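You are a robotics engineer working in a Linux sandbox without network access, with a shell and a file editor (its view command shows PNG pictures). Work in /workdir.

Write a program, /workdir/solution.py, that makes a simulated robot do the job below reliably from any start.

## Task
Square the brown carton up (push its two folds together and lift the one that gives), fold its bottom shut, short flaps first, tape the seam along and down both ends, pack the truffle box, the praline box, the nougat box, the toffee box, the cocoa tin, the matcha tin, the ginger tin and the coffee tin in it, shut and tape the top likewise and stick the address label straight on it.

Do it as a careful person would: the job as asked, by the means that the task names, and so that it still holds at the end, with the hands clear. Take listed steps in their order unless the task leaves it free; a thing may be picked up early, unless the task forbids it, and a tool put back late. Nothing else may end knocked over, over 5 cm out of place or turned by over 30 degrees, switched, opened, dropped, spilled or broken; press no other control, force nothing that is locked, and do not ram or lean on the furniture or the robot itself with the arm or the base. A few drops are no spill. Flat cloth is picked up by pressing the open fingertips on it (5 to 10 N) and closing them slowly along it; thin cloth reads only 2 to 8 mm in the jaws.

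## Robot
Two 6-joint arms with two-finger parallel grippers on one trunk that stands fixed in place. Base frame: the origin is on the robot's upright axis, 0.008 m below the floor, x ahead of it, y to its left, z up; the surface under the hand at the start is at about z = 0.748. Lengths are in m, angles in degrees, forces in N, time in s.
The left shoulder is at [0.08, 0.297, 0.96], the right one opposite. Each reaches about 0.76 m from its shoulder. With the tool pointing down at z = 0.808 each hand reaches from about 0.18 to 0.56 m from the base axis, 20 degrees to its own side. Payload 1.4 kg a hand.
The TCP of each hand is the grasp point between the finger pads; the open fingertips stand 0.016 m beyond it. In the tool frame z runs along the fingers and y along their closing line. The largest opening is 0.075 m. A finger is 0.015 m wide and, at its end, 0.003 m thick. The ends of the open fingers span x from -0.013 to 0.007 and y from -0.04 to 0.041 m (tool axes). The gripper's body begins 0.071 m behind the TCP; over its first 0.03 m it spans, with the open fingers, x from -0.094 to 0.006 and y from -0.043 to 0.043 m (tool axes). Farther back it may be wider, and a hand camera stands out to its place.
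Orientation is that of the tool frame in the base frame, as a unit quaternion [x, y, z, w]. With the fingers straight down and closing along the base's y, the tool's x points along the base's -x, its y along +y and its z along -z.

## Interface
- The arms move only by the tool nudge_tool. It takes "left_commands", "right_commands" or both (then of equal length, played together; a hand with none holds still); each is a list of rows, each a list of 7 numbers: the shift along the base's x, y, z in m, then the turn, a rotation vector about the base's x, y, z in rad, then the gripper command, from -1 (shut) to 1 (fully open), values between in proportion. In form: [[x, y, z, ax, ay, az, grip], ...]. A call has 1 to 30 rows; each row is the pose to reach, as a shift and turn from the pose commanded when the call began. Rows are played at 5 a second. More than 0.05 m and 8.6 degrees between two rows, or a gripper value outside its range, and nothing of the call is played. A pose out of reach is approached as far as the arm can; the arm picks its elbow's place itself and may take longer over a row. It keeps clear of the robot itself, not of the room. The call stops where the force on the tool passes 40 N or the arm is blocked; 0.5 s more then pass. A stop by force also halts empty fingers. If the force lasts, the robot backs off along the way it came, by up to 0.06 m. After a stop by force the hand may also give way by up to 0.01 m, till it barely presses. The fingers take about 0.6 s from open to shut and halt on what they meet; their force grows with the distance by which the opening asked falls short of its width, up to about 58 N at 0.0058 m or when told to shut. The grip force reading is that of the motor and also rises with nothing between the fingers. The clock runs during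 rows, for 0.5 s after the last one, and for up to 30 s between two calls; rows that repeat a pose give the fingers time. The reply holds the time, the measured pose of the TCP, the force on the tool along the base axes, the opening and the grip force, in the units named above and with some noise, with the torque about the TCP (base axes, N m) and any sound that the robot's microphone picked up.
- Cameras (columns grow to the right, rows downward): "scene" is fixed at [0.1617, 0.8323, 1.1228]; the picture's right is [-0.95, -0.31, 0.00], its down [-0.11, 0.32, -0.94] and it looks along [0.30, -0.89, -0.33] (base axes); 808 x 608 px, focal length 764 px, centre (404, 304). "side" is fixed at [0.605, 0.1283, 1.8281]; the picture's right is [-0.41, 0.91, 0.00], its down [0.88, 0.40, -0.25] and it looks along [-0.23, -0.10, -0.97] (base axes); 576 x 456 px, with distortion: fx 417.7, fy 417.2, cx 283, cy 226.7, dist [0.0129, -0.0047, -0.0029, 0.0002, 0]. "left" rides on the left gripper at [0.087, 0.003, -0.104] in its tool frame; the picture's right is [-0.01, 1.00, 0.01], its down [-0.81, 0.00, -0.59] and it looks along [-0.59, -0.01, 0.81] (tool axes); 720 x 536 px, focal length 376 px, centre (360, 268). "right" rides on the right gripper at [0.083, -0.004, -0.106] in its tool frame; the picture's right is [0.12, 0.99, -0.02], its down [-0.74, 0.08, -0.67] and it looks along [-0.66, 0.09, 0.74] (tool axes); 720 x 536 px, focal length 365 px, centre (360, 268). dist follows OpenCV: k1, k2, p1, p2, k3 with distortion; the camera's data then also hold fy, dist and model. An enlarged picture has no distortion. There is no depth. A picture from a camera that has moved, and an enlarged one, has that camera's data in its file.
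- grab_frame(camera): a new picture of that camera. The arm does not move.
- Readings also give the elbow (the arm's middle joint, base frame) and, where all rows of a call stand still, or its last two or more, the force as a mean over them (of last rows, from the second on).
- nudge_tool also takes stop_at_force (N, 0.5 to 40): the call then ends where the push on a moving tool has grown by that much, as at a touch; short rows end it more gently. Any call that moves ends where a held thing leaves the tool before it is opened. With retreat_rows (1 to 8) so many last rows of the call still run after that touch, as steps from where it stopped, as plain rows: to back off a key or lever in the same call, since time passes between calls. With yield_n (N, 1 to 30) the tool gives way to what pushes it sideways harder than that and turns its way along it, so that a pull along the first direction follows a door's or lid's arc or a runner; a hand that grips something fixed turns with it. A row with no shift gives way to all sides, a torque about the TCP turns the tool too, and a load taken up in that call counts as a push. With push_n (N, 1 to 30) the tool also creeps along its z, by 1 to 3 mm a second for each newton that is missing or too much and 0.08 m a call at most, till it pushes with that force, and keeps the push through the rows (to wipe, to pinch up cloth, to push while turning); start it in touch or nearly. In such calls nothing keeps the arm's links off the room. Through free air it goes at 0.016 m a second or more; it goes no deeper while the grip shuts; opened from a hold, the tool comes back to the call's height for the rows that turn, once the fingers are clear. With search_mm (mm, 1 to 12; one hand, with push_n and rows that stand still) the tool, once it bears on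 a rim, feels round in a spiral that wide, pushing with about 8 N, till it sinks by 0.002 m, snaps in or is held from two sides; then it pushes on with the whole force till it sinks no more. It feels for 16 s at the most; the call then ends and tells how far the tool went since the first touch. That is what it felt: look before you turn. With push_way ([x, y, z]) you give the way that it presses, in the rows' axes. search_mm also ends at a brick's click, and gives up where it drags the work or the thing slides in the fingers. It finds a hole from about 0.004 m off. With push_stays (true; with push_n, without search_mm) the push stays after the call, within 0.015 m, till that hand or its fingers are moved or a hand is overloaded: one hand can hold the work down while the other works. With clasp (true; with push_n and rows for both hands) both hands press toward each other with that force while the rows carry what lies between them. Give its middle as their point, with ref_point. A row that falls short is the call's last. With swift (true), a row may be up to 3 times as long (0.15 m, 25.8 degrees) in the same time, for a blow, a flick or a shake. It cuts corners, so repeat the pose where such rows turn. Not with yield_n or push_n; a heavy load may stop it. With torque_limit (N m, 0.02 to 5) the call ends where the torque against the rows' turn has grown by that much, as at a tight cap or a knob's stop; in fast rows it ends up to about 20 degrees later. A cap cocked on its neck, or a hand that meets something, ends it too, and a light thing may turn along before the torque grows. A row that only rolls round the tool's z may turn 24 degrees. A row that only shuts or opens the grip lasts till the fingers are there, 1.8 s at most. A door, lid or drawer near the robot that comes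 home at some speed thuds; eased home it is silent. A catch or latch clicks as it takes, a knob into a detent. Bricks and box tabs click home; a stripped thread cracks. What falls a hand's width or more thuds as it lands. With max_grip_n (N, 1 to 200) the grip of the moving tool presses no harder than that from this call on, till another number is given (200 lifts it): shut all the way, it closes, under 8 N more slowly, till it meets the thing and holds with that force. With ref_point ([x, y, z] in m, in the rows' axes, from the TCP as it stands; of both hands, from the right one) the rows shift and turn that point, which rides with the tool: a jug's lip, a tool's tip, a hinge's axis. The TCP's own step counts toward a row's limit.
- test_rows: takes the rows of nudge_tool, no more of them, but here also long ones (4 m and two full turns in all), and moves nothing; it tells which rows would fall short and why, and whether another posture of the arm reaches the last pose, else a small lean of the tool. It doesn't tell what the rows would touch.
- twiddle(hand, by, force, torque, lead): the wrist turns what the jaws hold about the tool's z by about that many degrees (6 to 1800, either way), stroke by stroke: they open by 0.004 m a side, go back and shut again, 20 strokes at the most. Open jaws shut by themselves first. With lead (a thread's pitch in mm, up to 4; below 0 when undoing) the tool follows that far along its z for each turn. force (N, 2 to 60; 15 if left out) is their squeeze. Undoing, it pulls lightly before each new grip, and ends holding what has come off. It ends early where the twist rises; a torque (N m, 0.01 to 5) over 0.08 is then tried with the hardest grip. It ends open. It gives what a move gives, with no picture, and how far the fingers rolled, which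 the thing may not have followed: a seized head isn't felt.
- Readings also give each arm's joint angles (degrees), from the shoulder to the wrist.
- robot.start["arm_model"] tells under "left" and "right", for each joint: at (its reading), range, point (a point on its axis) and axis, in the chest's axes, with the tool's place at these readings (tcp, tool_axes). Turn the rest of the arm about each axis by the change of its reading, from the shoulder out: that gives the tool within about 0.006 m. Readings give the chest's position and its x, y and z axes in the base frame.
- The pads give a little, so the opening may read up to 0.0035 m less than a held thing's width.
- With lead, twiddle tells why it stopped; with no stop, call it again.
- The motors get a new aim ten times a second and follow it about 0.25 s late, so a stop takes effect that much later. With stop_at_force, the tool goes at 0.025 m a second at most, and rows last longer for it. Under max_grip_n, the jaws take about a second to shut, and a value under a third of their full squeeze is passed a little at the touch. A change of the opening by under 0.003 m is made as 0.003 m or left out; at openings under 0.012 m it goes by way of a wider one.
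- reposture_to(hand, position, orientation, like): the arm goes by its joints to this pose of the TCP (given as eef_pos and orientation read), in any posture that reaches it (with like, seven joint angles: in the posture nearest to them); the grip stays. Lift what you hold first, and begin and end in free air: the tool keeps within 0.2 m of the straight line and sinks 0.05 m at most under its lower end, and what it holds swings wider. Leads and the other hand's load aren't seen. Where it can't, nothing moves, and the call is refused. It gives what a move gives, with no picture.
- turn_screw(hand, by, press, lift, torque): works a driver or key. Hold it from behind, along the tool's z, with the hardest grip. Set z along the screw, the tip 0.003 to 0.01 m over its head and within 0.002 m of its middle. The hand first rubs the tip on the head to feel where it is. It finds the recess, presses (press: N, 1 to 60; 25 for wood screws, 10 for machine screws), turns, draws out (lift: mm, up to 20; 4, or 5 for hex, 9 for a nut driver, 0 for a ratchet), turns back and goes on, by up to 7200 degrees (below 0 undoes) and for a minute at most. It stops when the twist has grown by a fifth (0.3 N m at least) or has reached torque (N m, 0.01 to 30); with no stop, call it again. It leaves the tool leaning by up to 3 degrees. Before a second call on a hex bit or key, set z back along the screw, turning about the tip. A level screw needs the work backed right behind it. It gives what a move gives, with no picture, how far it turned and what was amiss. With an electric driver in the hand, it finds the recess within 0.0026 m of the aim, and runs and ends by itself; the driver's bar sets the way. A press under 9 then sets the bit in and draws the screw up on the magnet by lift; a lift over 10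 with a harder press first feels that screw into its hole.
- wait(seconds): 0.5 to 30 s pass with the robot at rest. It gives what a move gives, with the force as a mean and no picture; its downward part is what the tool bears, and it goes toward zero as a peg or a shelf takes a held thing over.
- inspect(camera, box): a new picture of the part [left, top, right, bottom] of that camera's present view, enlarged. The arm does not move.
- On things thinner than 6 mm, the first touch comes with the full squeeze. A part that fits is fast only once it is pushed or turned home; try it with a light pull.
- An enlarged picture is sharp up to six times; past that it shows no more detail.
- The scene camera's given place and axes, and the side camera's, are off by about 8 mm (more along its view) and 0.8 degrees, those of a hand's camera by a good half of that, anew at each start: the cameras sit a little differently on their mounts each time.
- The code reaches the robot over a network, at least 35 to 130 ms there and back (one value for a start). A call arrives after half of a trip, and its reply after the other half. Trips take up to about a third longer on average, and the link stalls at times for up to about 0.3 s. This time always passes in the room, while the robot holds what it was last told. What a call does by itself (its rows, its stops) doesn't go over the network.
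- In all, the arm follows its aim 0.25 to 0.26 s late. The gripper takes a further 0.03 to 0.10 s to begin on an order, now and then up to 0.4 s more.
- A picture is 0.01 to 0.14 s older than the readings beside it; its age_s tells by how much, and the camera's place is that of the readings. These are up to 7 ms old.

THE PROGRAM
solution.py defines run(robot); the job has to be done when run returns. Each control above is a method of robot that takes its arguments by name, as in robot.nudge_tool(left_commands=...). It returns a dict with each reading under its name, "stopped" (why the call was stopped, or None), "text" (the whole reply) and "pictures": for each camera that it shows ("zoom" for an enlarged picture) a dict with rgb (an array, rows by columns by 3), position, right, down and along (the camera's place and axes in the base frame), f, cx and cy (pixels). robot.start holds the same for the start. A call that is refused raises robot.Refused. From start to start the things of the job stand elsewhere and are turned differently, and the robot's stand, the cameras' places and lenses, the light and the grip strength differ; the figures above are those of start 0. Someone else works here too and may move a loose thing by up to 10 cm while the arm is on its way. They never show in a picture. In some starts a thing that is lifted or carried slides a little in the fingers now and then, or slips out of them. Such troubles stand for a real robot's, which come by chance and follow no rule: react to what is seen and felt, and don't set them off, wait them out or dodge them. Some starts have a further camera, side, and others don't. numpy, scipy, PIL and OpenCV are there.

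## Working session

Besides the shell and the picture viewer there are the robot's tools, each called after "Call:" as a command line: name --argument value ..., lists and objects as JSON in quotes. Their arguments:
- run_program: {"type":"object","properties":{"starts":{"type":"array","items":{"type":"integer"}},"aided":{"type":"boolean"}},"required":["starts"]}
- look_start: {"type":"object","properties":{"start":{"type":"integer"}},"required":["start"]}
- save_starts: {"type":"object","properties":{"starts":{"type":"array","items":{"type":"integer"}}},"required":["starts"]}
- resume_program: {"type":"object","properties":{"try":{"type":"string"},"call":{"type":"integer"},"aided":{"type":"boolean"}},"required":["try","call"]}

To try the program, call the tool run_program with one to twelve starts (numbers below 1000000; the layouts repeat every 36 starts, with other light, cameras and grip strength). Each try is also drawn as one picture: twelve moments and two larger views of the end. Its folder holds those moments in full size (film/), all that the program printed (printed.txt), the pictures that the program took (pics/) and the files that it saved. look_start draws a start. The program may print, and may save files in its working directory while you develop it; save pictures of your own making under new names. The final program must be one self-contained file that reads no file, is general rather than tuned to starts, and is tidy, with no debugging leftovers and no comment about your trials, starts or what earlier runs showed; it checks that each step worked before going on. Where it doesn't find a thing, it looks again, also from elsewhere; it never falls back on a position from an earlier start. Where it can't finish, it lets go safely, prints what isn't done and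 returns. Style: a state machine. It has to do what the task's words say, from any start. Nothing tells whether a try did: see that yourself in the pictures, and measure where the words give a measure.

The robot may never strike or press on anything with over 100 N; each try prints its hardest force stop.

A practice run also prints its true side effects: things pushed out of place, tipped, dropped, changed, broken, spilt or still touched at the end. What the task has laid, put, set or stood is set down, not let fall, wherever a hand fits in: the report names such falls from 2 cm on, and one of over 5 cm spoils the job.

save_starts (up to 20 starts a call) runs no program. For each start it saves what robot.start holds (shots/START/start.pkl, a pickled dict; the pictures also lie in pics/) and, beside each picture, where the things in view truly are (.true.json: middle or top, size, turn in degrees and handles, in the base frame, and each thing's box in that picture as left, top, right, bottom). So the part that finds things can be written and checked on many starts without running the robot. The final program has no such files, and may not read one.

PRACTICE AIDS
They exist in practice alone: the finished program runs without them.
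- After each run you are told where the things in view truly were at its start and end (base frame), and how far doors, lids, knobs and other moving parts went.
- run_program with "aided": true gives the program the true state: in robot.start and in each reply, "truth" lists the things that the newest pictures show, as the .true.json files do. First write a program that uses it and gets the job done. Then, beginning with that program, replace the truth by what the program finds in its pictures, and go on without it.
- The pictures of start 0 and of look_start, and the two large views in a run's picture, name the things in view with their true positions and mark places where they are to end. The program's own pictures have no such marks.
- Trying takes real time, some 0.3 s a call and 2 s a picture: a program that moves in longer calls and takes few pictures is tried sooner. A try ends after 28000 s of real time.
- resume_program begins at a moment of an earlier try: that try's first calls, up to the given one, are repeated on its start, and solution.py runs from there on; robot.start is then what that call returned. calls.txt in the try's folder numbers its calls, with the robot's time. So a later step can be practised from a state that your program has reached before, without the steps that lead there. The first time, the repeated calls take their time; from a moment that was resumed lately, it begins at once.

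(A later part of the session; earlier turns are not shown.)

```bash
cd /workdir; cat src/90_work.py
```

```text
# ---------------------------------------------------------------- working on the carton

FLOOR = BOARD - WALL
COLUMNS = (-.03, .027)
PLACES = [(Box, x, y, FLOOR) for x in COLUMNS for y in (.02, -.02)] + [(Tin, x, 0, FLOOR) for x in COLUMNS] + [
    (Tin, 0, y, FLOOR + Good.HEIGHT) for y in (.039, -.039)]
PROUD = .023
PACKING_RANGE, SHUTTING_RANGE = ((.42, .05), -120), (((.43, -.125), -46), ((.47, -.125), -44))


def tilts(place):
    """The tilts of the hand at which it fits between the short flaps, with a good at this place."""
    return (9, 11) if place[1] < 0 else (5, 7) if place[1] else (-8, -4)


class Worker(Mover):
    """Squares, folds, tapes, tips, packs and labels."""

    # where the work is done

    def either(self, plan, carton, least=0.):
        return finest(plan.best(arm, carton.pose, self.surroundings(), None, least) for arm in self.arms)

    def holding(self, carton, grip=gun_grip(True)):
        """The left hand's steps while the gun goes along: it holds the flaps shut, then the carton steady."""
        steps = []
        for plan, part, wider in ((shutting_plan(), TAPING[:4], 0), (dab_plan(*STEADY), TAPING[3:], .028)):
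            hand = np.vstack([hand_balls(Arm.FULL) + (0, 0, 0, wider), self.gun.balls(grip.inv())])
            gun = Step(1, self.right, [rolling(grip, *k).within(carton.pose) for k in part], hand)
            steps.append(plan.best(self.left, carton.pose, self.fixed(), gun.swept))
        return steps

    def fit_for_taping(self, carton, least=0.):
        merit = self.room_for(carton)
        if merit > least:
            merit = min(merit, taping_plan().best(self.right, carton.pose, self.fixed(), None, least).merit)
        return min(merit, *(step.merit for step in self.holding(carton))) if merit > least else merit

    def fit_for_shutting(self, carton, least=0.):
        """How well the hands can fold what is left to fold of a carton that stands like this, and tape it."""
        merit, folds = self.fit_for_taping(carton, least), carton.folds
        for plan in [edge_plan(side) for side in folds if folds[side] < 36] + [squeeze_plan(side) for side in ENDS if folds[side] < 80]:
            if merit > least:
                merit = min(merit, self.either(plan, carton, least).merit)
        return merit

    def packing(self, carton, place, tilt, least=0.):
        return packing_plan(tilt, *place[1:], place[0] is Box).best(self.left, carton.pose, self.surroundings(), None, least)

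    def fit_for_packing(self, carton, least=0.):
        merit = self.room_for(carton)
        for place in PLACES:
            if merit > least:
                merit = min(merit, finest(self.packing(carton, place, tilt, least / 2.5) for tilt in tilts(place)).merit * 2.5)
        return merit

    def work_place(self, carton, packing):
        """The best place for the carton to be shut in, or packed in. It is best amid the range that the arms allow."""
        fitness, (middle, usual), (far, turn) = (self.fit_for_packing, PACKING_RANGE, (2, 600)) if packing else (
            self.fit_for_shutting, SHUTTING_RANGE[carton.closed], (.25, 40))
        others, choices = np.vstack([self.gun.balls(self.gun.pose)[::4, :3]] + [good.pose.p for good in self.goods if not good.packed]), []
        for foot, change in product(self.grid((.28, .58), (-.22, .3), .015), np.linspace(-1, 1, 9) * (40 if packing else 12)):
            crowd = (Block(flat(foot, usual + change), (LONG / 2, SHORT / 2, 1)).distance(others) < .05).sum()
            choices.append((1 - .05 * crowd - norm(foot[:2] - middle) / far - abs(change) / turn, (foot, usual + change)))
        place = pick_best(choices, lambda place, least: fitness(carton.placed(*place), least), .6)
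        check(place, 'there is no place to work on the carton')
        return carton.placed(*place)

    # squaring

    def squaring(self, blocks):
        """Both hands' steps, and the carton as it will lie after them."""
        carton = self.carton
        fold = carton.pose @ (vec(-LONG / 2, 0, -WALL / 2) - heading(carton.corner) * SHORT / 2)
        base, start = flat((*fold[:2], self.table.z), carton.pose.yaw), round(carton.corner) if carton.corner > 6 else 2
        options = [[squaring_plan(arm.side, off, start).best(arm, base, self.table.blocks(.011) + blocks[1:]) for arm in self.arms]
                   for off in (0, -.02, .02, -.035, .035)]
        return (max(options, key=lambda steps: round(min(step.merit for step in steps) * 4 + .4)),
                carton.changed(None, 75).placed(base @ (X * .18), base.yaw, True))

    def course(self):
        """The room that it takes to square the flat carton, stand it up and work on it."""
        steps, carton = self.squaring(self.fixed())
        check(min(step.merit for step in steps) > 0, 'the hands do not reach the folds')
        parts = [*steps, carton]
        while carton.lying:
            carton, steps, stages = self.next_rest(carton, self.places[0])
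            parts += steps + stages
            check(len(parts) < 25, 'there is no way to stand the carton up')
        for a, b in zip([carton] + self.places, self.places):
            parts += [between(a.facing(b.pose.yaw), b, share) for share in (.25, .5, .75, 1)]
        return np.vstack([zone_of(*parts, wider=.012), [(*self.feeder.pose @ (-X * far), .03) for far in (.05, .09, .13)]])

    def open_up(self, harder):
        """Push the two folds together, lift the right one, and bend the walls over so that they stay up."""
        carton, (left, right) = self.carton, self.arms
        steps, opened = self.squaring(self.fixed())
        check(min(step.merit for step in steps) > 0, 'the hands do not reach the folds')
        self.make_room(zone_of(*steps))
        self.approach(*steps, opening=0)
        self.confirm_carton()
        ways = {step.arm: step.aims for step in steps}
        if carton.corner < 6:
            self.go({arm: (way[1] + Z * (self.table.z - (way[1].pose @ way[1].at)[2] - .004)).exerting(-Z * 4)
                     for arm, way in ways.items()}, speed=.03, hold=2)
            ways = {arm: [aim + Z * ((arm.pose @ arm.aim.at)[2] - self.table.z) for aim in way] for arm, way in ways.items()}
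        self.go({arm: way[1] for arm, way in ways.items()}, speed=.03, hold=1)
        self.settle(left, right, tolerance=.001)
        along = carton.pose.R[:, 0]
        self.go({arm: way[2].exerting() + along * arm.side * .006 for arm, way in ways.items()}, speed=.03, hold=1)
        for first, last, share in ((2, 3, .35), (2, 4, harder), (4, 7, 1)):
            self.go({arm: [aim.exerting(aim.force * share) for aim in way[first:last]] for arm, way in ways.items()}, speed=.035, hold=1)
            if abs((left.lag() - right.lag()) @ along) > .025:
                self.go({arm: [aim.exerting() for aim in way[last - 1::-1]] for arm, way in ways.items()}, speed=.05)
                raise Trouble('the folds did not give')
        self.go({arm: way[7:] for arm, way in ways.items()}, speed=.045, hold=15)
        self.go({right: ways[right][:-len(BENDING) - 1:-1]}, speed=.04)
        self.back_off({right: along * .1}, .04)
        self.carton, self.likely = opened, [carton, opened.changed(None, 35).placed(opened.foot, carton.pose.yaw, True)]
        self.back_off({left: -left.aim.pose.R[:, 2] * .03, right: Z * .05})

    def shearing(self, target, sides, shift, turn, least=0.):
        """Both hands' steps that shear the tube past square by two flaps and bring it back to a target, and its stages."""
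        carton, steps = self.carton, []
        over, last = (139, 94) if carton.corner < 90 else (75, 87)
        start, end = (np.r_[k.foot, k.pose.yaw, corner] for k, corner in ((carton, carton.corner), (target, last)))
        middle = np.r_[end[:3] + shift, end[3] + turn, over]
        stages = [carton.changed(None, k[4]).placed(k[:3], k[3]) for k in (start, *np.linspace(start, middle, 5), *np.linspace(middle, end, 4)[1:])]
        merit, model = min(map(self.room_for, stages[3:])) * 2, Carton(corner=round(carton.corner))
        for arm, side in zip(self.arms, sides):
            if merit <= least:
                return [Step()], stages
            frames = [stage.hinge(side)[0] @ model.hinge(side)[0].inv() for stage in stages]
            other = Step(1, self.left, steps[0].aims[:2], steps[0].hand).swept if steps else None
            steps.append(pinch_plan(side, model.corner, (0,) * 8).best(arm, frames, self.surroundings(), other, least))
            merit = min(merit, steps[-1].merit)
        steps[0].merit = min(merit, ease(gap_between(*(step.balls for step in steps)).min())) if merit > 0 else merit
        return steps, stages

    def true_up(self, target):
        """Bend the standing tube's creases till it stays square, and set it at a target. Tells whether the hands could."""
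        choices = [(1 - math.hypot(x, y) * 2 - abs(turn + 30) / 300, (sides, vec(x, y, 0), turn)) for sides, x, y, turn in product(
            (('back', 'right'), ('back', 'front'), ('left', 'right'), ('left', 'front')), (-.04, 0, .04), (-.04, 0, .04), (0, -15, -30, -45))]
        choice = pick_best(choices, lambda choice, least: self.shearing(target, *choice, least)[0][0].merit, .7)
        if not choice:
            return False
        steps, stages = self.shearing(target, *choice)
        self.make_room(zone_of(*steps, *stages))
        self.pinch(*steps)
        self.carton, self.likely = stages[-1], [self.carton]
        self.go({step.arm: step.aims[2:6] for step in steps}, speed=.07, spin=25, hold=5)
        self.go({step.arm: step.aims[6:] for step in steps}, speed=.06, spin=20, hold=2)
        self.unpinch(*self.arms)
        return True

    # folding

    def keep_down(self, end, side):
        """One hand keeps a short flap down. Returns the other hand's step that bends a long flap over it."""
        carton, arm, blocks = self.carton, getattr(self, end), self.surroundings()
        plans = {arm: keeping_plan(end, side), self.other(arm): edge_plan(side, round(carton.folds[side]))}

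        def beginning_with(first):
            step, second = plans[first].best(first, carton.pose, blocks), self.other(first)
            swept = Step(1, first, step.aims[:7], hand_balls(Arm.FULL)).swept if step.aims else None
            return {first: step, second: plans[second].best(second, carton.pose, blocks, swept)}

        steps = max(map(beginning_with, self.arms), key=lambda steps: min(step.merit for step in steps.values()))
        check(min(step.merit for step in steps.values()) > 0, f'the hands cannot keep the {end} flap down')
        self.approach(steps[arm], opening=0)
        self.go({arm: steps[arm].aims[1]}, speed=.04, hold=1)
        check(norm(arm.lag()) < .018, f'the hand does not get down to the {end} flap')
        self.settle(arm, tolerance=.003, tries=2)
        arm.busy = True
        return steps[self.other(arm)]

    def bend(self, side, proud=None):
        """Press a flap down by its free edge, over a short one that may stand proud."""
        carton = self.carton
        step = self.keep_down(proud, side) if proud else self.either(edge_plan(side, round(carton.folds[side])), carton)
        check(step.merit > 0, f'the hands cannot get at the {side} flap')
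        arm, other, outward = step.arm, self.other(step.arm), carton.hinge(side)[0].R[:, 0]
        self.approach(step, opening=0)
        thought, seen = (state.flap(side, state.folds[side]) @ (Z * FLAP) for state in (carton, self.confirm_carton(arm)))
        above, first, *way = (aim + outward * np.clip((seen - thought) @ outward, -.008, .008) for aim in step.aims)
        self.go({arm: [above, first.exerting(-Z * 2)]}, speed=.03, hold=1)
        check(arm.lag()[2] < .012, f'the fingertips miss the {side} flap')
        self.carton, self.likely = carton.changed(**{side: 65 if side in ENDS else 45}), [carton]
        for i, aim in enumerate(way):
            lag = arm.lag()
            if not (-.018 if i < len(way) - 3 else -.03) < lag[2] < .026:
                self.carton, self.likely = carton.changed(**{side: 33}), [carton, self.carton]
                break
            if other.busy and i == len(way) - 4:
                self.stand_back(other)
            lag[2] *= i > 2
            arm.urge(.8 * lag)
            self.go({arm: aim}, speed=.05, hold=1)
        arm.relax()
        other.busy = False
        self.go({arm: [arm.aim.exerting(), arm.aim.exerting() + Z * (above.pose.p[2] - arm.aim.pose.p[2])]}, speed=.045)

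    def stand_back(self, arm):
        """Take one hand away while the other stays at its work."""
        other = self.other(arm)
        self.back_off({arm: Z * .025})
        arm.busy, other.busy = False, True
        self.move(arm, raised(arm, arm.side * 35))
        other.busy = False

    def crease(self, side, opening):
        """Squeeze a short flap against its wall, so that it stays down. Returns how far the jaws closed."""
        step = self.either(squeeze_plan(side), self.carton)
        check(step.merit > 0, f'the hands cannot get at the {side} flap')
        arm, aims = step.arm, step.aims
        self.approach(step, opening=Arm.FULL)
        self.confirm_carton()
        self.go({arm: aims[1:3]}, speed=.05, hold=1)
        check(norm(arm.lag()) < .02, f'the jaws do not get over the {side} wall')
        for width in (.05, .03, opening, opening):
            self.go({arm: aims[3].exerting(opening=width)}, hold=3, max_grip_n=200)
        reached = arm.width
        self.go({arm: [aim.exerting(opening=Arm.FULL) for aim in aims[2::-1]]}, speed=.035)
        self.carton = self.carton.changed(**{side: 93 if reached < PROUD else 78})
        return reached

    # taping

    def press_roller(self, x, z, pitch, force):
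        """Roll the gun to a point of the seam, pressing. The left hand pushes back against it."""
        left, right = self.arms
        aim = rolling(right.grip, x, z, pitch, force).within(self.carton.pose)
        backing, inward = left.aim.exerting(Z * left.aim.force[2] - aim.force * (.5, .5, 0)), unit(aim.force)
        right.urge(inward * (right.shift @ inward) * -.6)
        for _ in range(3):
            stopped, lag = self.go({right: aim, left: backing}, speed=.04, hold=1), right.lag()
            astray = lag - inward * (lag @ inward)
            check(not stopped and abs(lag @ inward) < .025 and norm(astray) < .035, 'the roller left its course')
            right.urge(astray * .5)
            if norm(astray) < .012:
                return
        raise Trouble('the roller is stuck')

    def float_roller(self, pitch, *points):
        """Lead the roller through points close to the carton."""
        arm = self.right
        aims = [rolling(arm.grip, x, z, pitch).within(self.carton.pose) for x, z in points]
        stopped = self.go({arm: aims, self.left: self.left.aim.exerting(Z * self.left.aim.force[2])}, speed=.04, hold=1)
        check(not stopped, f'the gun was stopped: {stopped}')
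        for _ in range(4):
            if norm(arm.lag()) < .003:
                return
            arm.urge(arm.lag())
            self.play({arm: [arm.aim] * 2})
        check(norm(arm.lag()) < .008, 'the roller does not get round the edge')

    def shut_flaps(self, step):
        """The left hand comes down astride the gap between the long flaps and holds them shut."""
        carton, arm = self.carton, self.left
        gap = carton.pose.R[:, 1] * FLAP / 2 * (sin(carton.folds['front']) - sin(carton.folds['back']))
        aims = [aim + gap * share for aim, share in zip(step.aims, (1, 1, .5, 0, 0, 0))]
        self.approach(Step(1, arm, aims, step.hand), opening=Arm.FULL)
        self.confirm_carton()
        self.go({arm: aims[1:]}, speed=.04, hold=2)
        check(arm.lag()[2] > -.012, 'the long flaps do not shut')
        self.carton, self.likely = carton.changed(**SHUT), [carton]
        shut = self.confirm_carton(within=.02)
        check(min(shut.folds[side] for side in SIDES) > 75, 'a long flap is not held down')
        self.carton = shut.changed(**SHUT)

    def check_gun(self, within):
        """See that the gun lies in the jaws as it did before it was lifted. A nose that has sagged a little is allowed for."""
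        arm = self.right
        check(arm.width > Gun.WIDTHS[0], 'the tape gun slipped from the jaws')
        slip = arm.grip.R @ (self.see_roller() - self.roller)
        if -.016 < slip[2] < -.005:
            arm.grip = Pose(arm.grip.p, rot(Y, math.degrees(slip[2] / (Gun.ROLLER - arm.grip.p)[0])) @ arm.grip.R)
            slip[2] = 0
        reach = min(arm.reach(rolling(arm.grip, *point).within(self.carton.pose).pose) for point in TAPING)
        check(norm(slip) < within and reach > 0, 'the tape gun slid in the jaws')

    def roll_tape(self, within):
        """With the gun in the right hand: hold the long flaps shut and tape up one end, along the seam and down the other."""
        carton, (left, right), wide, high = self.carton, self.arms, AT_WALL + .005, ON_TOP + .004
        hold, steady = self.holding(carton, right.grip)
        check(min(hold.merit, steady.merit) > 0, 'the left hand cannot hold the flaps down')
        self.move(right, rolling(right.grip, *TAPING[0]).within(carton.pose).pose)
        self.check_gun(within)
        right.busy, self.heard = True, []
        self.shut_flaps(hold)
        self.float_roller(10, (wide, -TAB))
        for z in (-TAB, -.042, -.025, -.008):
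            self.press_roller(AT_WALL, z, 10, -X * 5.5)
        check('rip' in self.heard, 'the tape does not run')
        self.float_roller(6, (wide, -.008), (wide, .01), (.122, high), (.104, high))
        for point in ((.104, ON_TOP, 6), TAPING[3]):
            self.press_roller(*point, -Z * 6)
        self.back_off({left: Z * .03})
        self.dab(steady.aims[0].within(self.carton.pose @ carton.pose.inv()), 18)
        for point in (*TAPING[4:6], (-.08, ON_TOP, -42), TAPING[6]):
            self.press_roller(*point, -Z * 6)
        self.go({left: left.aim.exerting(-Z * 9)})
        self.float_roller(-55, (-.1, high), (-.122, high), (-wide, .012))
        self.float_roller(-55, (-wide, -.01))
        self.go({left: left.aim.exerting(-Z * 18)})
        for z in (-.01, -.026, -.042, -TAB):
            self.press_roller(-AT_WALL, z, -55, X * 6)
        self.cut_tape()
        self.back_off({left: Z * .03})
        self.move(left, raised(left, 45))
        self.back_off({right: Z * .08})
        right.busy = False

    def cut_tape(self):
        """Tip the gun onto its blade till the tape has parted, and draw it away."""
        (left, right), self.heard = self.arms, []
        for pitch, force in ((-47, 5), (-41, 6), (-40, 8), (-39, 10), (-38, 11)):
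            if 'snap' not in self.heard:
                self.press_roller(-AT_WALL, -TAB, pitch, X * force)
        right.relax()
        self.go({right: rolling(right.grip, -AT_WALL - .03, -TAB, -40).within(self.carton.pose),
                 left: left.aim.exerting(Z * left.aim.force[2])}, speed=.04, hold=1)

    def bare_spots(self):
        """At how many places of its course the tape is seen to be missing. The right hand looks round the far end for that."""
        carton, arm, end = self.carton, self.right, self.carton.hinge('right')[0]
        self.aim_camera(arm, end.p, lambda q: .06 * norm(q - arm.q) - unit(end.inv() @ arm.chain.pose(q) @ self.mounts[arm].p)[0])
        views, bare = [view for view in self.views if view.arm] + [self.look(arm)], 0
        for point, normal, least in [(vec(x, 0, BOARD), Z, .17) for x in np.linspace(-.09, .09, 5)] + [
                (vec(side * (LONG / 2 + BOARD), 0, z), X * side, least) for side, least in ((1, .09), (-1, .2)) for z in (-.018, -.036)]:
            points, contrasts = carton.pose @ (point + np.outer((-.048, -.043, -.038, -.01, 0, .01, .038, .043, .048), Y)), []
            for view in views:
                pixels = view.project(points)
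                if unit(view.pose.p - points[4]) @ carton.pose.R @ normal > .35 and view.shows(points, pixels).all():
                    before, middle, behind = np.log(view.colours(pixels).reshape(3, 3, 3).mean(1) + .035)
                    contrasts.append(min(norm(middle - card) for card in (before, behind, (before + behind) / 2)))
            bare += max(contrasts, default=1) < least
        return bare

    def dab(self, aim, force):
        """The left fingertips come down on a point and press."""
        self.travel({self.left: aim.pose + Z * .015}, self.blocks(), 0, .012)
        self.settle(self.left)
        self.go({self.left: [aim.exerting(-Z * 2), aim.exerting(-Z * force)]}, speed=.04, hold=2)

    # turning the carton over

    @property
    def span(self):
        """The way from the right fingertips to the left ones."""
        return self.left.pose @ self.left.aim.at - self.right.pose @ self.right.aim.at

    def tipping(self, start, goal, least=0.):
        """Both hands' steps to lift the carton by two points off its middle and lay it on its side."""
        first, last = start.pose @ PIVOT, goal.pose @ vec(0, -PIVOT[1], -WALL - PIVOT[2])
        tall, ahead = math.hypot(SHORT / 2 + BOARD - PIVOT[1], WALL + FLAP + PIVOT[2]), -goal.pose.R[:, 2]
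        foot = vec(*last[:2], self.table.z) - ahead * tall * .45
        points = [first] * 3 + [vec(*first[:2], self.table.z + tall + .004), foot + Z * (tall + .01)]
        points += [foot + tall * (Z * cos(a) + ahead * sin(a)) - Z * .004 for a in (5, 15, 27)] + [last - Z * .003]
        frames = [flat(point, (goal if i > 3 else start).pose.yaw) for i, point in enumerate(points)]
        return [pivot_plan(arm.side).best(arm, frames, self.surroundings(), None, least) for arm in self.arms]

    def tip_over(self, target):
        """Lay the carton, which stands on its open flaps, on its side with those toward the robot, or first slide it round for that."""
        start, model = self.carton, Carton(closed=True)

        def merit(choice, least):
            goal = model.placed(*choice, True)
            value = self.room_for(goal)
            if value > least:
                value = min(value, *(step.merit for step in self.tipping(start, goal, least)))
            if value > least:
                value = min(value, self.fit_for_standing(goal, target, least))
            return value

        choices = [(1 - norm(foot - start.foot) * 2 - abs(turn) / 250, (foot + heading(start.pose.yaw + turn + 90) * .04, start.pose.yaw + turn))
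                   for foot in self.grid((.3, .6), (-.2, .2), .03) for turn in range(-75, 16, 15)]
        choice, ready = pick_best(choices, merit, .65), start.placed(self.places[0].foot, -76)
        if (start.pose.yaw > -60 or norm(start.foot - ready.foot) > .05) and (not choice or merit(choice, 0) < .4):
            return self.slide(self.sliding_goal(start, lambda goal, _: (-46 - goal.pose.yaw) / 50, wish=ready))
        check(choice, 'there is no room to turn the carton over')
        goal = model.placed(*choice, True)
        steps = self.tipping(start, goal)
        self.make_room(zone_of(goal, start.placed((start.foot + goal.foot) / 2, (start.pose.yaw + choice[1]) / 2)))
        self.approach(*steps, opening=0)
        self.confirm_carton()
        self.go({step.arm: step.aims[1:3] for step in steps}, speed=.03, hold=2)
        self.carton, self.likely, least = goal, [start], norm(self.span) - .016
        for part in (slice(3, 4), slice(4, 5), slice(5, None)):
            if norm(self.span) > least:
                self.go({step.arm: step.aims[part] for step in steps}, speed=.05, spin=15, hold=1)
        held = norm(self.span) > least
        self.back_off({arm: unit(self.span) * arm.side * .028 for arm in self.arms}, .04)
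        check(held, 'the carton has slipped from the fingertips')

    # packing

    def enter(self, place, tilt, opening=None):
        """Bring the left hand over a place in the carton. Returns its aims, for the long walls as they are seen from there."""
        step = self.packing(self.carton, place, tilt)
        check(step.merit > 0, 'the hand does not get into the carton')
        self.approach(step, opening=opening)
        across, shift = self.carton.pose.R[:, 1], self.confirm_carton(self.left).pose.p - self.carton.pose.p
        return [aim + across * (shift @ across) for aim in step.aims]

    def thread(self, aims):
        """Lead the left hand through aims one by one, making up for what it strays sideways."""
        for aim in aims:
            self.go({self.left: aim}, speed=.07, hold=1)
            self.left.urge(self.left.lag() * (.6, .6, 0))

    def stow(self, good, place, tilt):
        """Put a good in its place in the carton."""
        arm = self.left
        self.take_good(good, self.picking(good, tilt, OFF_MIDDLE))
        self.lift(arm)
        aims = self.enter(place, tilt)
        check(arm.width > good.WIDTHS[0], f'the {good.name} slipped from the jaws')
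        self.thread(aims[:5])
        if arm.lag()[2] < -.01:
            self.blocked[place] += 1
            if self.blocked[place] < 3:
                self.thread(aims[3::-1])
                raise Trouble(f'something lies where the {good.name} is to go')
        else:
            self.go({arm: aims[5] + Z * (.004 + arm.lag()[2])}, speed=.04, hold=2)
        self.release(arm, arm.width + .009)
        good.packed = True
        self.thread(aims[6:7])
        self.shove(aims)

    def shove(self, aims):
        """Push a box that the hand is over against the long wall, and leave the carton."""
        if aims[7:]:
            above, beside, pushed = aims[7:]
            self.jaws(self.left, 0)
            self.thread([above, beside])
            self.go({self.left: pushed}, speed=.04, hold=1)
            self.left.relax()
            self.go({self.left: pushed.toward(beside, .5)}, speed=.06)
        self.thread(aims[3::-1])

    # labelling

    def labelling(self, carton, least=0.):
        """A merit; the steps that take the label, lay it on a long flap and hold it there; its place on the carton and in the jaws."""
        blocks, best, (left, right) = self.surroundings(), (least,), self.arms
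        for skew, turn in product(range(-60, 31, 10), (1, -1)):
            grip = label_grip(skew * turn, turn)
            if right.held and angle(grip.R, right.grip.R) > 1:
                continue
            take = label_plan(skew * turn, turn, False).best(right, self.feeder.pose + Z * Feeder.HEIGHT, blocks + carton.blocks())
            worth = min(take.merit * 1.4, 1) * (1.6 - abs(skew) / 200)
            for place in (flat((0, y, BOARD), yaw) for y, yaw in product((-.04, .04), (180, 0)) if worth > 0):
                lay = label_plan(skew * turn, turn, True).best(right, carton.pose @ place, blocks + carton.blocks(SIDES), None, best[0] / worth)
                if lay.merit > 0:
                    hold = dab_plan(tuple((place @ (X * .035))[:2].round(3))).best(left, carton.pose, blocks, lay.swept)
                    if worth * min(lay.merit, hold.merit) > best[0]:
                        best = worth * min(lay.merit, hold.merit), take, lay, hold, place, grip
        return best

    def take_label(self, step):
        arm = self.right
        self.aim_camera(arm, self.feeder.pose.p + Z * Feeder.HEIGHT, lambda q: norm(q - arm.solve(step.aims[0].pose)[0]))
        slip = self.confirm(self.feeder, arm)
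        near, there, bent, *off = (aim.within(slip) for aim in step.aims)
        self.approach(Step(1, arm, [near, there], step.hand), opening=.036)
        self.go({arm: there}, speed=.04, hold=1)
        check(norm(arm.lag()) < .008, 'the jaws do not get onto the label')
        self.settle(arm, tries=2)
        self.nip(arm, bent)
        self.go({arm: off}, speed=.04, hold=1)

    def stick_label(self, take, lay, hold, place, grip):
        """Take the label from its feeder, lay it on the carton and press it down."""
        left, right = self.arms
        if not right.held:
            self.take_label(take)
            right.held, right.grip = Label('label'), grip
        self.move(right, lay.aims[0].pose + Z * .02)
        self.go({right: lay.aims[0]}, speed=.04, hold=1)
        self.settle(right)
        self.go({right: lay.aims[1:-3]}, speed=.03, hold=1)
        right.held, right.busy = None, True
        self.dab(hold.aims[0], 6)
        self.jaws(right, .012, hold=3)
        self.go({right: lay.aims[-3:]}, speed=.03)
        self.stand_back(right)
        for along in (.018, 0, -.018, -.038):
            self.back_off({left: Z * .025})
            press = dab_plan(tuple((place @ (X * along))[:2].round(3))).best(left, self.carton.pose, self.surroundings())
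            check(press.merit > 0, 'the hand cannot press the label down')
            self.dab(press.aims[0], 6)
        self.back_off({left: Z * .025})
```

```bash
cd /workdir; cat dev/u.py | head -150; cat dev/dr.sh; ls shots | tr '\n' ' '; sed -n 1,60p src/3_see.py
```

```text
import os; os.environ['OPENBLAS_NUM_THREADS']='1'
import glob, pickle, time, json, sys
from PIL import Image
for f in sorted(glob.glob('/workdir/src/[0-9]*.py')): exec(compile(open(f).read(), f, 'exec'))
np.set_printoptions(precision=3, suppress=True, linewidth=170)
SURVEYED=[1,2,4,7,9,10,11,13,14,15,16,17]
def start_of(n): return pickle.load(open(f'/workdir/shots/{n}/start.pkl','rb'))
def arms_of(n):
    s=start_of(n); return [Arm(h,s['arm_model'][h],s) for h in ('left','right')]
def survey_views(n, arms, names=None, run='059'):
    d=f'/workdir/runs/{run}_start{n}/'; out=[]
    for c in pickle.load(open(d+'log.pkl','rb')):
        if c['cam']=='side' or not c['name'] or (names and c['name'] not in names): continue
        for a,r in zip(arms,c['arms']): a.read_pose,a.read_q,a.width=Pose(r['p'],r['R']),r['q'],r['w']
        v=View(dict(c,rgb=np.array(Image.open(d+c['name']+'.png').convert('RGB'))),arms,{a.name:a for a in arms}.get(c['cam'])); v.name=c['name']; out.append(v)
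    return out
def truth_of(n): return pickle.load(open(f'/workdir/runs/059_start{n}/truth.pkl','rb'))
def grid(ims, cols, path='/tmp/g.png'):
    h=max(i.shape[0] for i in ims); w=max(i.shape[1] for i in ims)
    ims=[np.pad(i,((0,h-i.shape[0]),(0,w-i.shape[1]),(0,0))) for i in ims]; ims+=[ims[0]*0]*(-len(ims)%cols)
    cv2.imwrite(path,np.vstack([np.hstack(ims[i:i+cols]) for i in range(0,len(ims),cols)]))
def drawn(found, w=400, crop=False):
    m,off,pl=found; v=m.view; im=v.rgb[:,:,::-1]; o=np.zeros(2)
    if crop:
        c=(m.pixels.max(0)+m.pixels.min(0))/2; r=max((m.pixels.max(0)-m.pixels.min(0))*(.5,.67))+15; o=c-(r,r*.75)
        im=cv2.getRectSubPix(np.ascontiguousarray(im),(int(2*r),int(1.5*r)),tuple(map(float,c))); o=c-(np.array(im.shape[1::-1])-1)/2
    s=w/im.shape[1]; im=cv2.resize(im,None,fx=s,fy=s,interpolation=cv2.INTER_AREA if s<1 else cv2.INTER_CUBIC)
    for p,f,t in zip((m.pixels-o+.5)*s-.5,off,pl):
        cv2.circle(im,tuple(np.round(p*8).astype(int).tolist()),9,(0,255,0) if t>.4 and abs(f)<1.5 else (0,0,255) if t>.4 else (255,0,0),-1,cv2.LINE_AA,3)
    cv2.putText(im,getattr(v,'name',''),(3,14),0,.5,(0,255,255),1); return im
def show(fits, cols=3, w=500, crop=False):
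    grid([drawn(f,w,crop) for fit in (fits if isinstance(fits,list) else [fits]) for f in fit.found],cols)
def calibrated(n):
    x=pickle.load(open('/workdir/dev/cal.pkl','rb'))[n]; arms=arms_of(n)
    arms[0].calibrate(x[4:19]); arms[1].calibrate(x[19:34]); V=survey_views(n,arms)
    for v in V:
        if not v.arm: v.pose=v.given@twist(x[34:])
    T=truth_of(n); t=T['brown carton']; G=flat(x[:3],x[3])@flat(vec(*t['centre'])-Z*BOARD/2,t['yaw']).inv()
    return arms,V,x,{k:flat(G@t['centre'],t['yaw']) for k,t in T.items() if 'yaw' in t and 'centre' in t}
exec(compile(open('/workdir/dev/spy.py').read(),'/workdir/dev/spy.py','exec'))
def state(run,n=None):
    d='/workdir/runs/%s_start%s/'%tuple(run.split('_')); n=n or int(open(d+'index.txt').read().split('\n')[-2].split()[0]); return load(d+'s%d.pkl'%n)
def view(run,name):
    d,T=load('/workdir/runs/%s_start%s/v/%s.pkl'%(*run.split('_'),name)); v=View.__new__(View); v.__dict__.update(d); v.rgb=cv2.imdecode(d['rgb'],1); v.truth=T; return v
def why(arm,pose,blocks,opening=.045,hand=None):
    q,m=arm.solve(pose); S=Space(arm.chain,hand_balls(opening) if hand is None else hand,blocks); c,r=arm.chain.balls(q,S.hand); r=r+S.slack
    g=sorted(((b.distance(c[0,3:])-r[3:]).min(),i,int((b.distance(c[0,3:])-r[3:]).argmin())+3-len(arm.chain.link)) for i,b in enumerate(S.blocks))[:2]
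    return 'm%.0f q%s '%(m,np.degrees(q).round().astype(int))+' '.join('gap%.0f blk%s ball%d'%(a*1e3,mm(S.blocks[i].pose.p),k) for a,i,k in g)
def unfolded(v,c,px=2000):
    """picture of left wall, top and right wall laid flat"""
    s,y=np.meshgrid(np.arange(-.225,.225,1/px),np.arange(.085,-.085,-1/px)); h=LONG/2+BOARD
    P=c.pose@np.column_stack([np.clip(s,-h,h).ravel(),y.ravel(),(BOARD-np.maximum(np.abs(s)-h,0)).ravel()])
    uv=v.project(P)[0] if isinstance(v.project(P),tuple) else v.project(P)
    im=cv2.remap(v.rgb[:,:,::-1],uv[:,:2].reshape(*s.shape,2).astype(np.float32),None,cv2.INTER_LINEAR)
    for k in (-h-.05,-h,h,h+.05): cv2.line(im,(int((k+.225)*px),0),(int((k+.225)*px),25),(255,255,0),1); cv2.line(im,(int((k+.225)*px),im.shape[0]),(int((k+.225)*px),im.shape[0]-25),(255,255,0),1)
    return im
def truths(run):
    f=open('/workdir/runs/%s_start%s/truths.pkl'%tuple(run.split('_')),'rb'); out={}
    while True:
        try: n,t,a=pickle.load(f); out[n]=(t,a)
        except EOFError: return out
def inside(run, calls, n0=None):
    job=state(run,n0); T=truths(run); last={}
    for n in calls:
        if n not in T: continue
        t,a=T[n]; job.truth=t; m,yaw,*_=job.true_carton(); C=flat((*m[:2],job.table.z),yaw).inv()
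        p=C@job.left.chain.pose(a[0][0]); s='%d tip%s z%s'%(n,mm(p@TIP),np.round(p.R[:2,2]*57).astype(int))
        for g in job.goods:
            k=t.get(g.name); q=C@(job.G@vec(*k['centre']))
            if abs(q[0])<.12 and abs(q[1])<.09:
                d=' %s%s y%.0f t%.0f'%(g.name[:4],mm(q),wrap(k.get('yaw',0)-yaw,90),k.get('tilt',0))
                if d!=last.get(g.name): s+=d; last[g.name]=d
        print(s)
def labels(run, a, b):
    job=state(run); T=truths(run); last=None
    for n in range(a,b):
        if n not in T: continue
        job.truth=t=T[n][0]; m,yaw,*_=job.true_carton(); k=t['address label']
        s='%s y%.0f t%.0f z%s'%(mm(flat((*m[:2],job.table.z),yaw).inv()@(job.G@vec(*k['centre']))),wrap(k['yaw']+90-yaw,180),k['tilt'],mm(vec(*k['foot_top_z'])+job.G.p[2]-job.table.z))
        if s!=last: print(n,s); last=s
def stows(run):
    import re
    job=state(run); T=truths(run); L=open('/workdir/runs/%s_start%s/trace.txt'%tuple(run.split('_'))).read().split('\n')
    N=[(int(l.split()[0][1:]),l.split()[2]) for l in L if l]
    def at(n):
        job.truth=T[n][0]; m,yaw,*_=job.true_carton(); return flat((*m[:2],job.table.z),yaw)
    for i,(n,w) in enumerate(N):
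        if w=='stow.lower' and not N[i-1][1].endswith(('lower','lower.settle')):
            e=next((k for k,v in N[i:] if v.endswith(('release','recover'))),n); a=N[i-1][0]; C0,C1=at(a),at(e)
            tip=lambda k,C: C.inv()@job.left.chain.pose(T[k][1][0][0])
            p=tip(e,C1)
            print(n,'top',mm((tip(a,C0)@TIP)[:2]),'down',mm(tip(n,C0)@TIP),'end',mm(p@TIP),'z',np.round(p.R[:2,2]*57).astype(int),'cam%+d'%np.sign(p.R[0,0]),'pushed',mm((C0.inv()@C1.p)[:2]),'%.0f'%(C1.yaw-C0.yaw),'age',a-min(T[a][0][k]['n'] for k in ('brown carton','brown carton back wall')))
def fits_of(run):
    class U(pickle.Unpickler):
        def persistent_load(s,k): return globals()[k]
    f=open('/workdir/runs/%s_start%s/fits.pkl'%tuple(run.split('_')),'rb'); out=[]
    while True:
        try: out.append(U(f).load())
        except EOFError: return out
def cfit(views,guess,z):
    def carton(x): return guess.changed(None, x[4], **dict(zip(guess.folds, x[5:]))).placed(x[:3], x[3], guess.lying)
    fit = Fit(lambda x: carton(x).solids(), [*guess.middle[:2], z, guess.pose.yaw, guess.corner, *guess.folds.values()],[.02, .02, .002, 8, .01 if guess.closed else 12, 6, 6, 6, 6], views, (36, 24, 16, 10, 6, 4, 3))
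    return fit
def jumps(run):
    job=state(run); T=truths(run); last={}
    W={int(l.split()[0][1:]):l.split()[2] for l in open('/workdir/runs/%s_start%s/trace.txt'%tuple(run.split('_')))}
    for n in sorted(T):
        t,a=T[n]
        for k,v in t.items():
            if not k.endswith(('box','tin','gun','label')) or v['n']!=n: continue
            c=job.G@vec(*v['centre']); H=[arm.chain.pose(x[0]) for arm,x in zip(job.arms,a)]; i=int(norm(H[1].p-c)<norm(H[0].p-c)); d=norm(H[i].p-c)
            up=v['foot_top_z'][0]+job.G.p[2]-job.table.z>.02; rel=H[i].inv()@c
            if k in last:
                n0,c0,d0,up0,rel0=last[k]
                if not up and not up0 and norm(c-c0)>.012: print(run,n0,n,W.get(n),k,'moved',mm(c-c0),'hand at %.0f->%.0f'%(d0*1e3,d*1e3))
                if up and up0 and max(d,d0)<(.09 if 'gun' in k else .025) and norm(rel-rel0)>.005 and 'label' not in k: print(run,n0,n,W.get(n),k,'slid',mm(rel-rel0))
            last[k]=(n,c,d,up,rel)
def bends(run,side):
    T=truths(run); job=state(run); L=[l.split() for l in open('/workdir/runs/%s_start%s/trace.txt'%tuple(run.split('_')))]
    seq=[]
    for l in L+[['#0','','']]:
        n=int(l[0][1:])
        if l[2]=='fold.bend':
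            job.truth=T[n][0]; m,yaw,_,_,f,_=job.true_carton(); i=int(l[3][0]=='r'); C=flat(m+Z*WALL/2,yaw).inv(); p=C@job.arms[i].chain.pose(T[n][1][i][0])
            seq.append((n,p,f,l[3][0]))
        elif seq:
            y=(seq[0][1]@TIP)[1]
            if (y>.06 if side=='back' else y<-.06):
                s=np.sign(y); p=seq[0][1]
                print(run,seq[0][0],seq[0][3],'x%.0f'%((p@TIP)[0]*1e3),'z',np.round(p.R[:2,2]*57).astype(int),'cam',np.round(p.R[:2,0]*(1,s),1),' '.join('%.0f:%.0f,%.0f'%(f[side],((p@TIP)[1]*s-.08+.08*sin(f[side]))*1e3,((p@TIP)[2]-.08*cos(f[side]))*1e3) for n,p,f,_ in seq[:-1]))
            seq=[]
def packed(run,n):
    job=state(run,n); t=job.truth; m,yaw,*_=job.true_carton(); C=flat((*m[:2],job.table.z),yaw).inv()
    print(run,n,' '.join('%s%s%s%s'%(g.name[:3],mm(C@(job.G@vec(*t[g.name]['centre']))),'y%.0f'%wrap(t[g.name].get('yaw',0)-yaw,90)*g.square,'t%.0f'%t[g.name]['tilt']*(t[g.name].get('tilt',0)>2))+'?'*(n-t[g.name]['n']>8) for g in job.goods))
def placings(run):
    import re
    d='/workdir/runs/%s_start%s/'%tuple(run.split('_')); T=truths(run); L=open(d+'trace.txt').read().split('\n'); S=[int(l.split()[0]) for l in open(d+'index.txt')]; out=[]
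    for i,l in enumerate(L):
        if 'stow.release' in l:
            n=int(l.split()[0][1:]); j=state(run,min(k for k in S if k>n)); j0=state(run,max(k for k in S if k<n)); k=sum(g.packed for g in j0.goods)
            g=next((a for a,b in zip(j.goods,j0.goods) if a.packed and not b.packed),None)
            if not g: continue
            j.truth=T[n-2][0]; m,yaw,*_=j.true_carton(); C=flat((*m[:2],j.table.z),yaw).inv(); tip=j.left.chain.pose(T[n-2][1][0][0])@TIP; c=lambda t:j.G@vec(*t[g.name]['centre'])
            out.append('%+.0f:tip%.0f cart%+.0f grip%+.0f =%.0f'%tuple(1e3*vec(PLACES[k][1],(j.carton.pose.inv()@tip)[0],(C@j.carton.pose.p)[0],(C@c(j.truth)-C@tip)[0],(C@c(T[n+1][0]))[0])))
    print(run,' | '.join(out[:6]))
def tape_checks(pat):
    import re
    for f in sorted(glob.glob('/workdir/runs/%s/log.txt'%pat)):
        run=f.split('/')[-2].replace('_start','_')
        for m in re.finditer(r'#(\d+) bare (\d+)',open(f).read()):
#!/bin/bash
cd /workdir/dev; a=(); b=(); i=0; for n in ${@:-1 2 4 7 9 10 11 13 14 15 16 17}; do if ((i++%2)); then a+=($n); else b+=($n); fi; done
: > /tmp/d1.txt; ([ ${#a[@]} -gt 0 ] && timeout 550 python3 dry.py ${a[@]} > /tmp/d1.txt 2>&1 &  timeout 550 python3 dry.py ${b[@]} > /tmp/d2.txt 2>&1; wait); cat /tmp/d1.txt /tmp/d2.txt | sed -E 's/ [a-z_]*:(1.0|0.[6-9])(\/[0-9]s)?//g; s/0\././g' | cut -c1-420
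0 1 10 11 12 13 14 15 16 17 18 19 2 20 21 22 23 24 25 3 36 37 38 39 4 40 41 42 43 44 45 46 47 48 49 5 50 51 52 53 6 7 8 9 

# ---------------------------------------------------------------- pictures

def chroma(rgb):
    logs = np.log(rgb + 6)
    return np.stack([logs[..., 0] - logs[..., 1], logs[..., 2] - logs[..., 1]], -1)


def sample(image, pixels):
    rows = pixels.reshape(len(pixels), -1, 2).astype(np.float32)
    return cv2.remap(image, rows, None, cv2.INTER_LINEAR, borderMode=cv2.BORDER_REPLICATE).reshape(pixels.shape[:-1] + image.shape[2:])


class Colour:
    """Ranges of hue (degrees), of strength (0 to 1) and of lightness (the table's is 1)."""

    def __init__(self, hue=None, strength=(-1, 2), light=(-1, 9)):
        self.hue, self.strength, self.light = hue, strength, light

    def likeness(self, rgb):
        """1 for this colour, -1 for another, 0 where it is too dark to tell."""
        hue, strength, light = np.moveaxis(cv2.cvtColor(rgb.reshape(len(rgb), -1, 3), cv2.COLOR_RGB2HSV).reshape(rgb.shape), -1, 0)
        alike = np.minimum(np.minimum(strength - self.strength[0], self.strength[1] - strength) / .06,
                           np.minimum(light - self.light[0], self.light[1] - light) / .06)
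        if self.hue is None:
            return np.clip(alike, -1, 1)
        alike = np.minimum(alike, ((self.hue[1] - self.hue[0]) / 2 - np.abs(wrap(hue - sum(self.hue) / 2))) / 4)
        return np.clip(alike, -1, 1) * np.clip((light - .15) / .15, np.where(alike > 0, .4, 0), 1).astype(np.float32)


BROWN, RED, AMBER = Colour((20, 52), (.22, 2)), Colour((-8, 16), (.55, 2)), Colour((24, 44), (.58, 2))
NAVY, DARK = Colour((195, 235), (.12, 2), (-1, .8)), Colour(light=(-1, .55))
WHITE, CREAM = Colour(None, (-1, .15), (1.1, 9)), Colour(None, (-1, .3), (1.1, 9))


class View:
    """A picture, balanced on the grey table, and its camera (x right, y down, z along)."""
    COARSE = 6

    def __init__(self, data, arms, arm=None):
        rgb, self.f, self.centre = np.asarray(data['rgb'], np.uint8), data['f'], vec(data['cx'], data['cy']) - .5
        if data.get('dist') is not None:
            K, plain = (np.array([[self.f, 0, self.centre[0]], [0, fy, self.centre[1]], [0, 0, 1]]) for fy in (data['fy'], self.f))
            rgb = cv2.undistort(rgb, K, np.array(data['dist']), None, plain)
        self.rgb, self.size = cv2.GaussianBlur(rgb, (0, 0), .7), vec(*rgb.shape[1::-1])
        self.given = self.pose = Pose(data['position'], frame(data['along'], vec(*data['right'])))
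        self.arm, self.doubt = arm, np.repeat([.0015, .004], 3)
        if arm:
            self.read_q, self.mount = arm.read_q, arm.read_pose.inv() @ self.given
            self.pose = arm.camera(self.read_q, self.mount)
        self.gain, self.covered = self.balance(), self.cover(arms)

    def balance(self):
        few = self.rgb[::self.COARSE, ::self.COARSE].reshape(-1, 3).astype(np.float32)
        few = few[(few.max(1) < 250) & (few.max(1) > .5 * np.percentile(few.max(1), 85))]
        tints, grey, white = chroma(few), np.zeros(2), 170
        for width in (.25, .12, .06, .04):
            near = np.linalg.norm(tints - grey, axis=1) < width
            if near.sum() > 150:
```

```bash
cd /workdir; python3 - <<'E'
from PIL import Image
ims=[]
for n in (22,23,24,25):
    a=Image.open(f'shots/{n}/pics/000_scene.png').resize((606,456)); b=Image.open(f'shots/{n}/pics/000_side.png')
    ims.append((a,b))
W=Image.new('RGB',(2*(606+576)//1,912))
for i,(a,b) in enumerate(ims):
    x,y=(i%2)*(1182),(i//2)*456
    W.paste(a,(x,y));W.paste(b,(x+606,y))
W.resize((1970,760)).save('/tmp/g.png')
E
```

```text
(no output)
```

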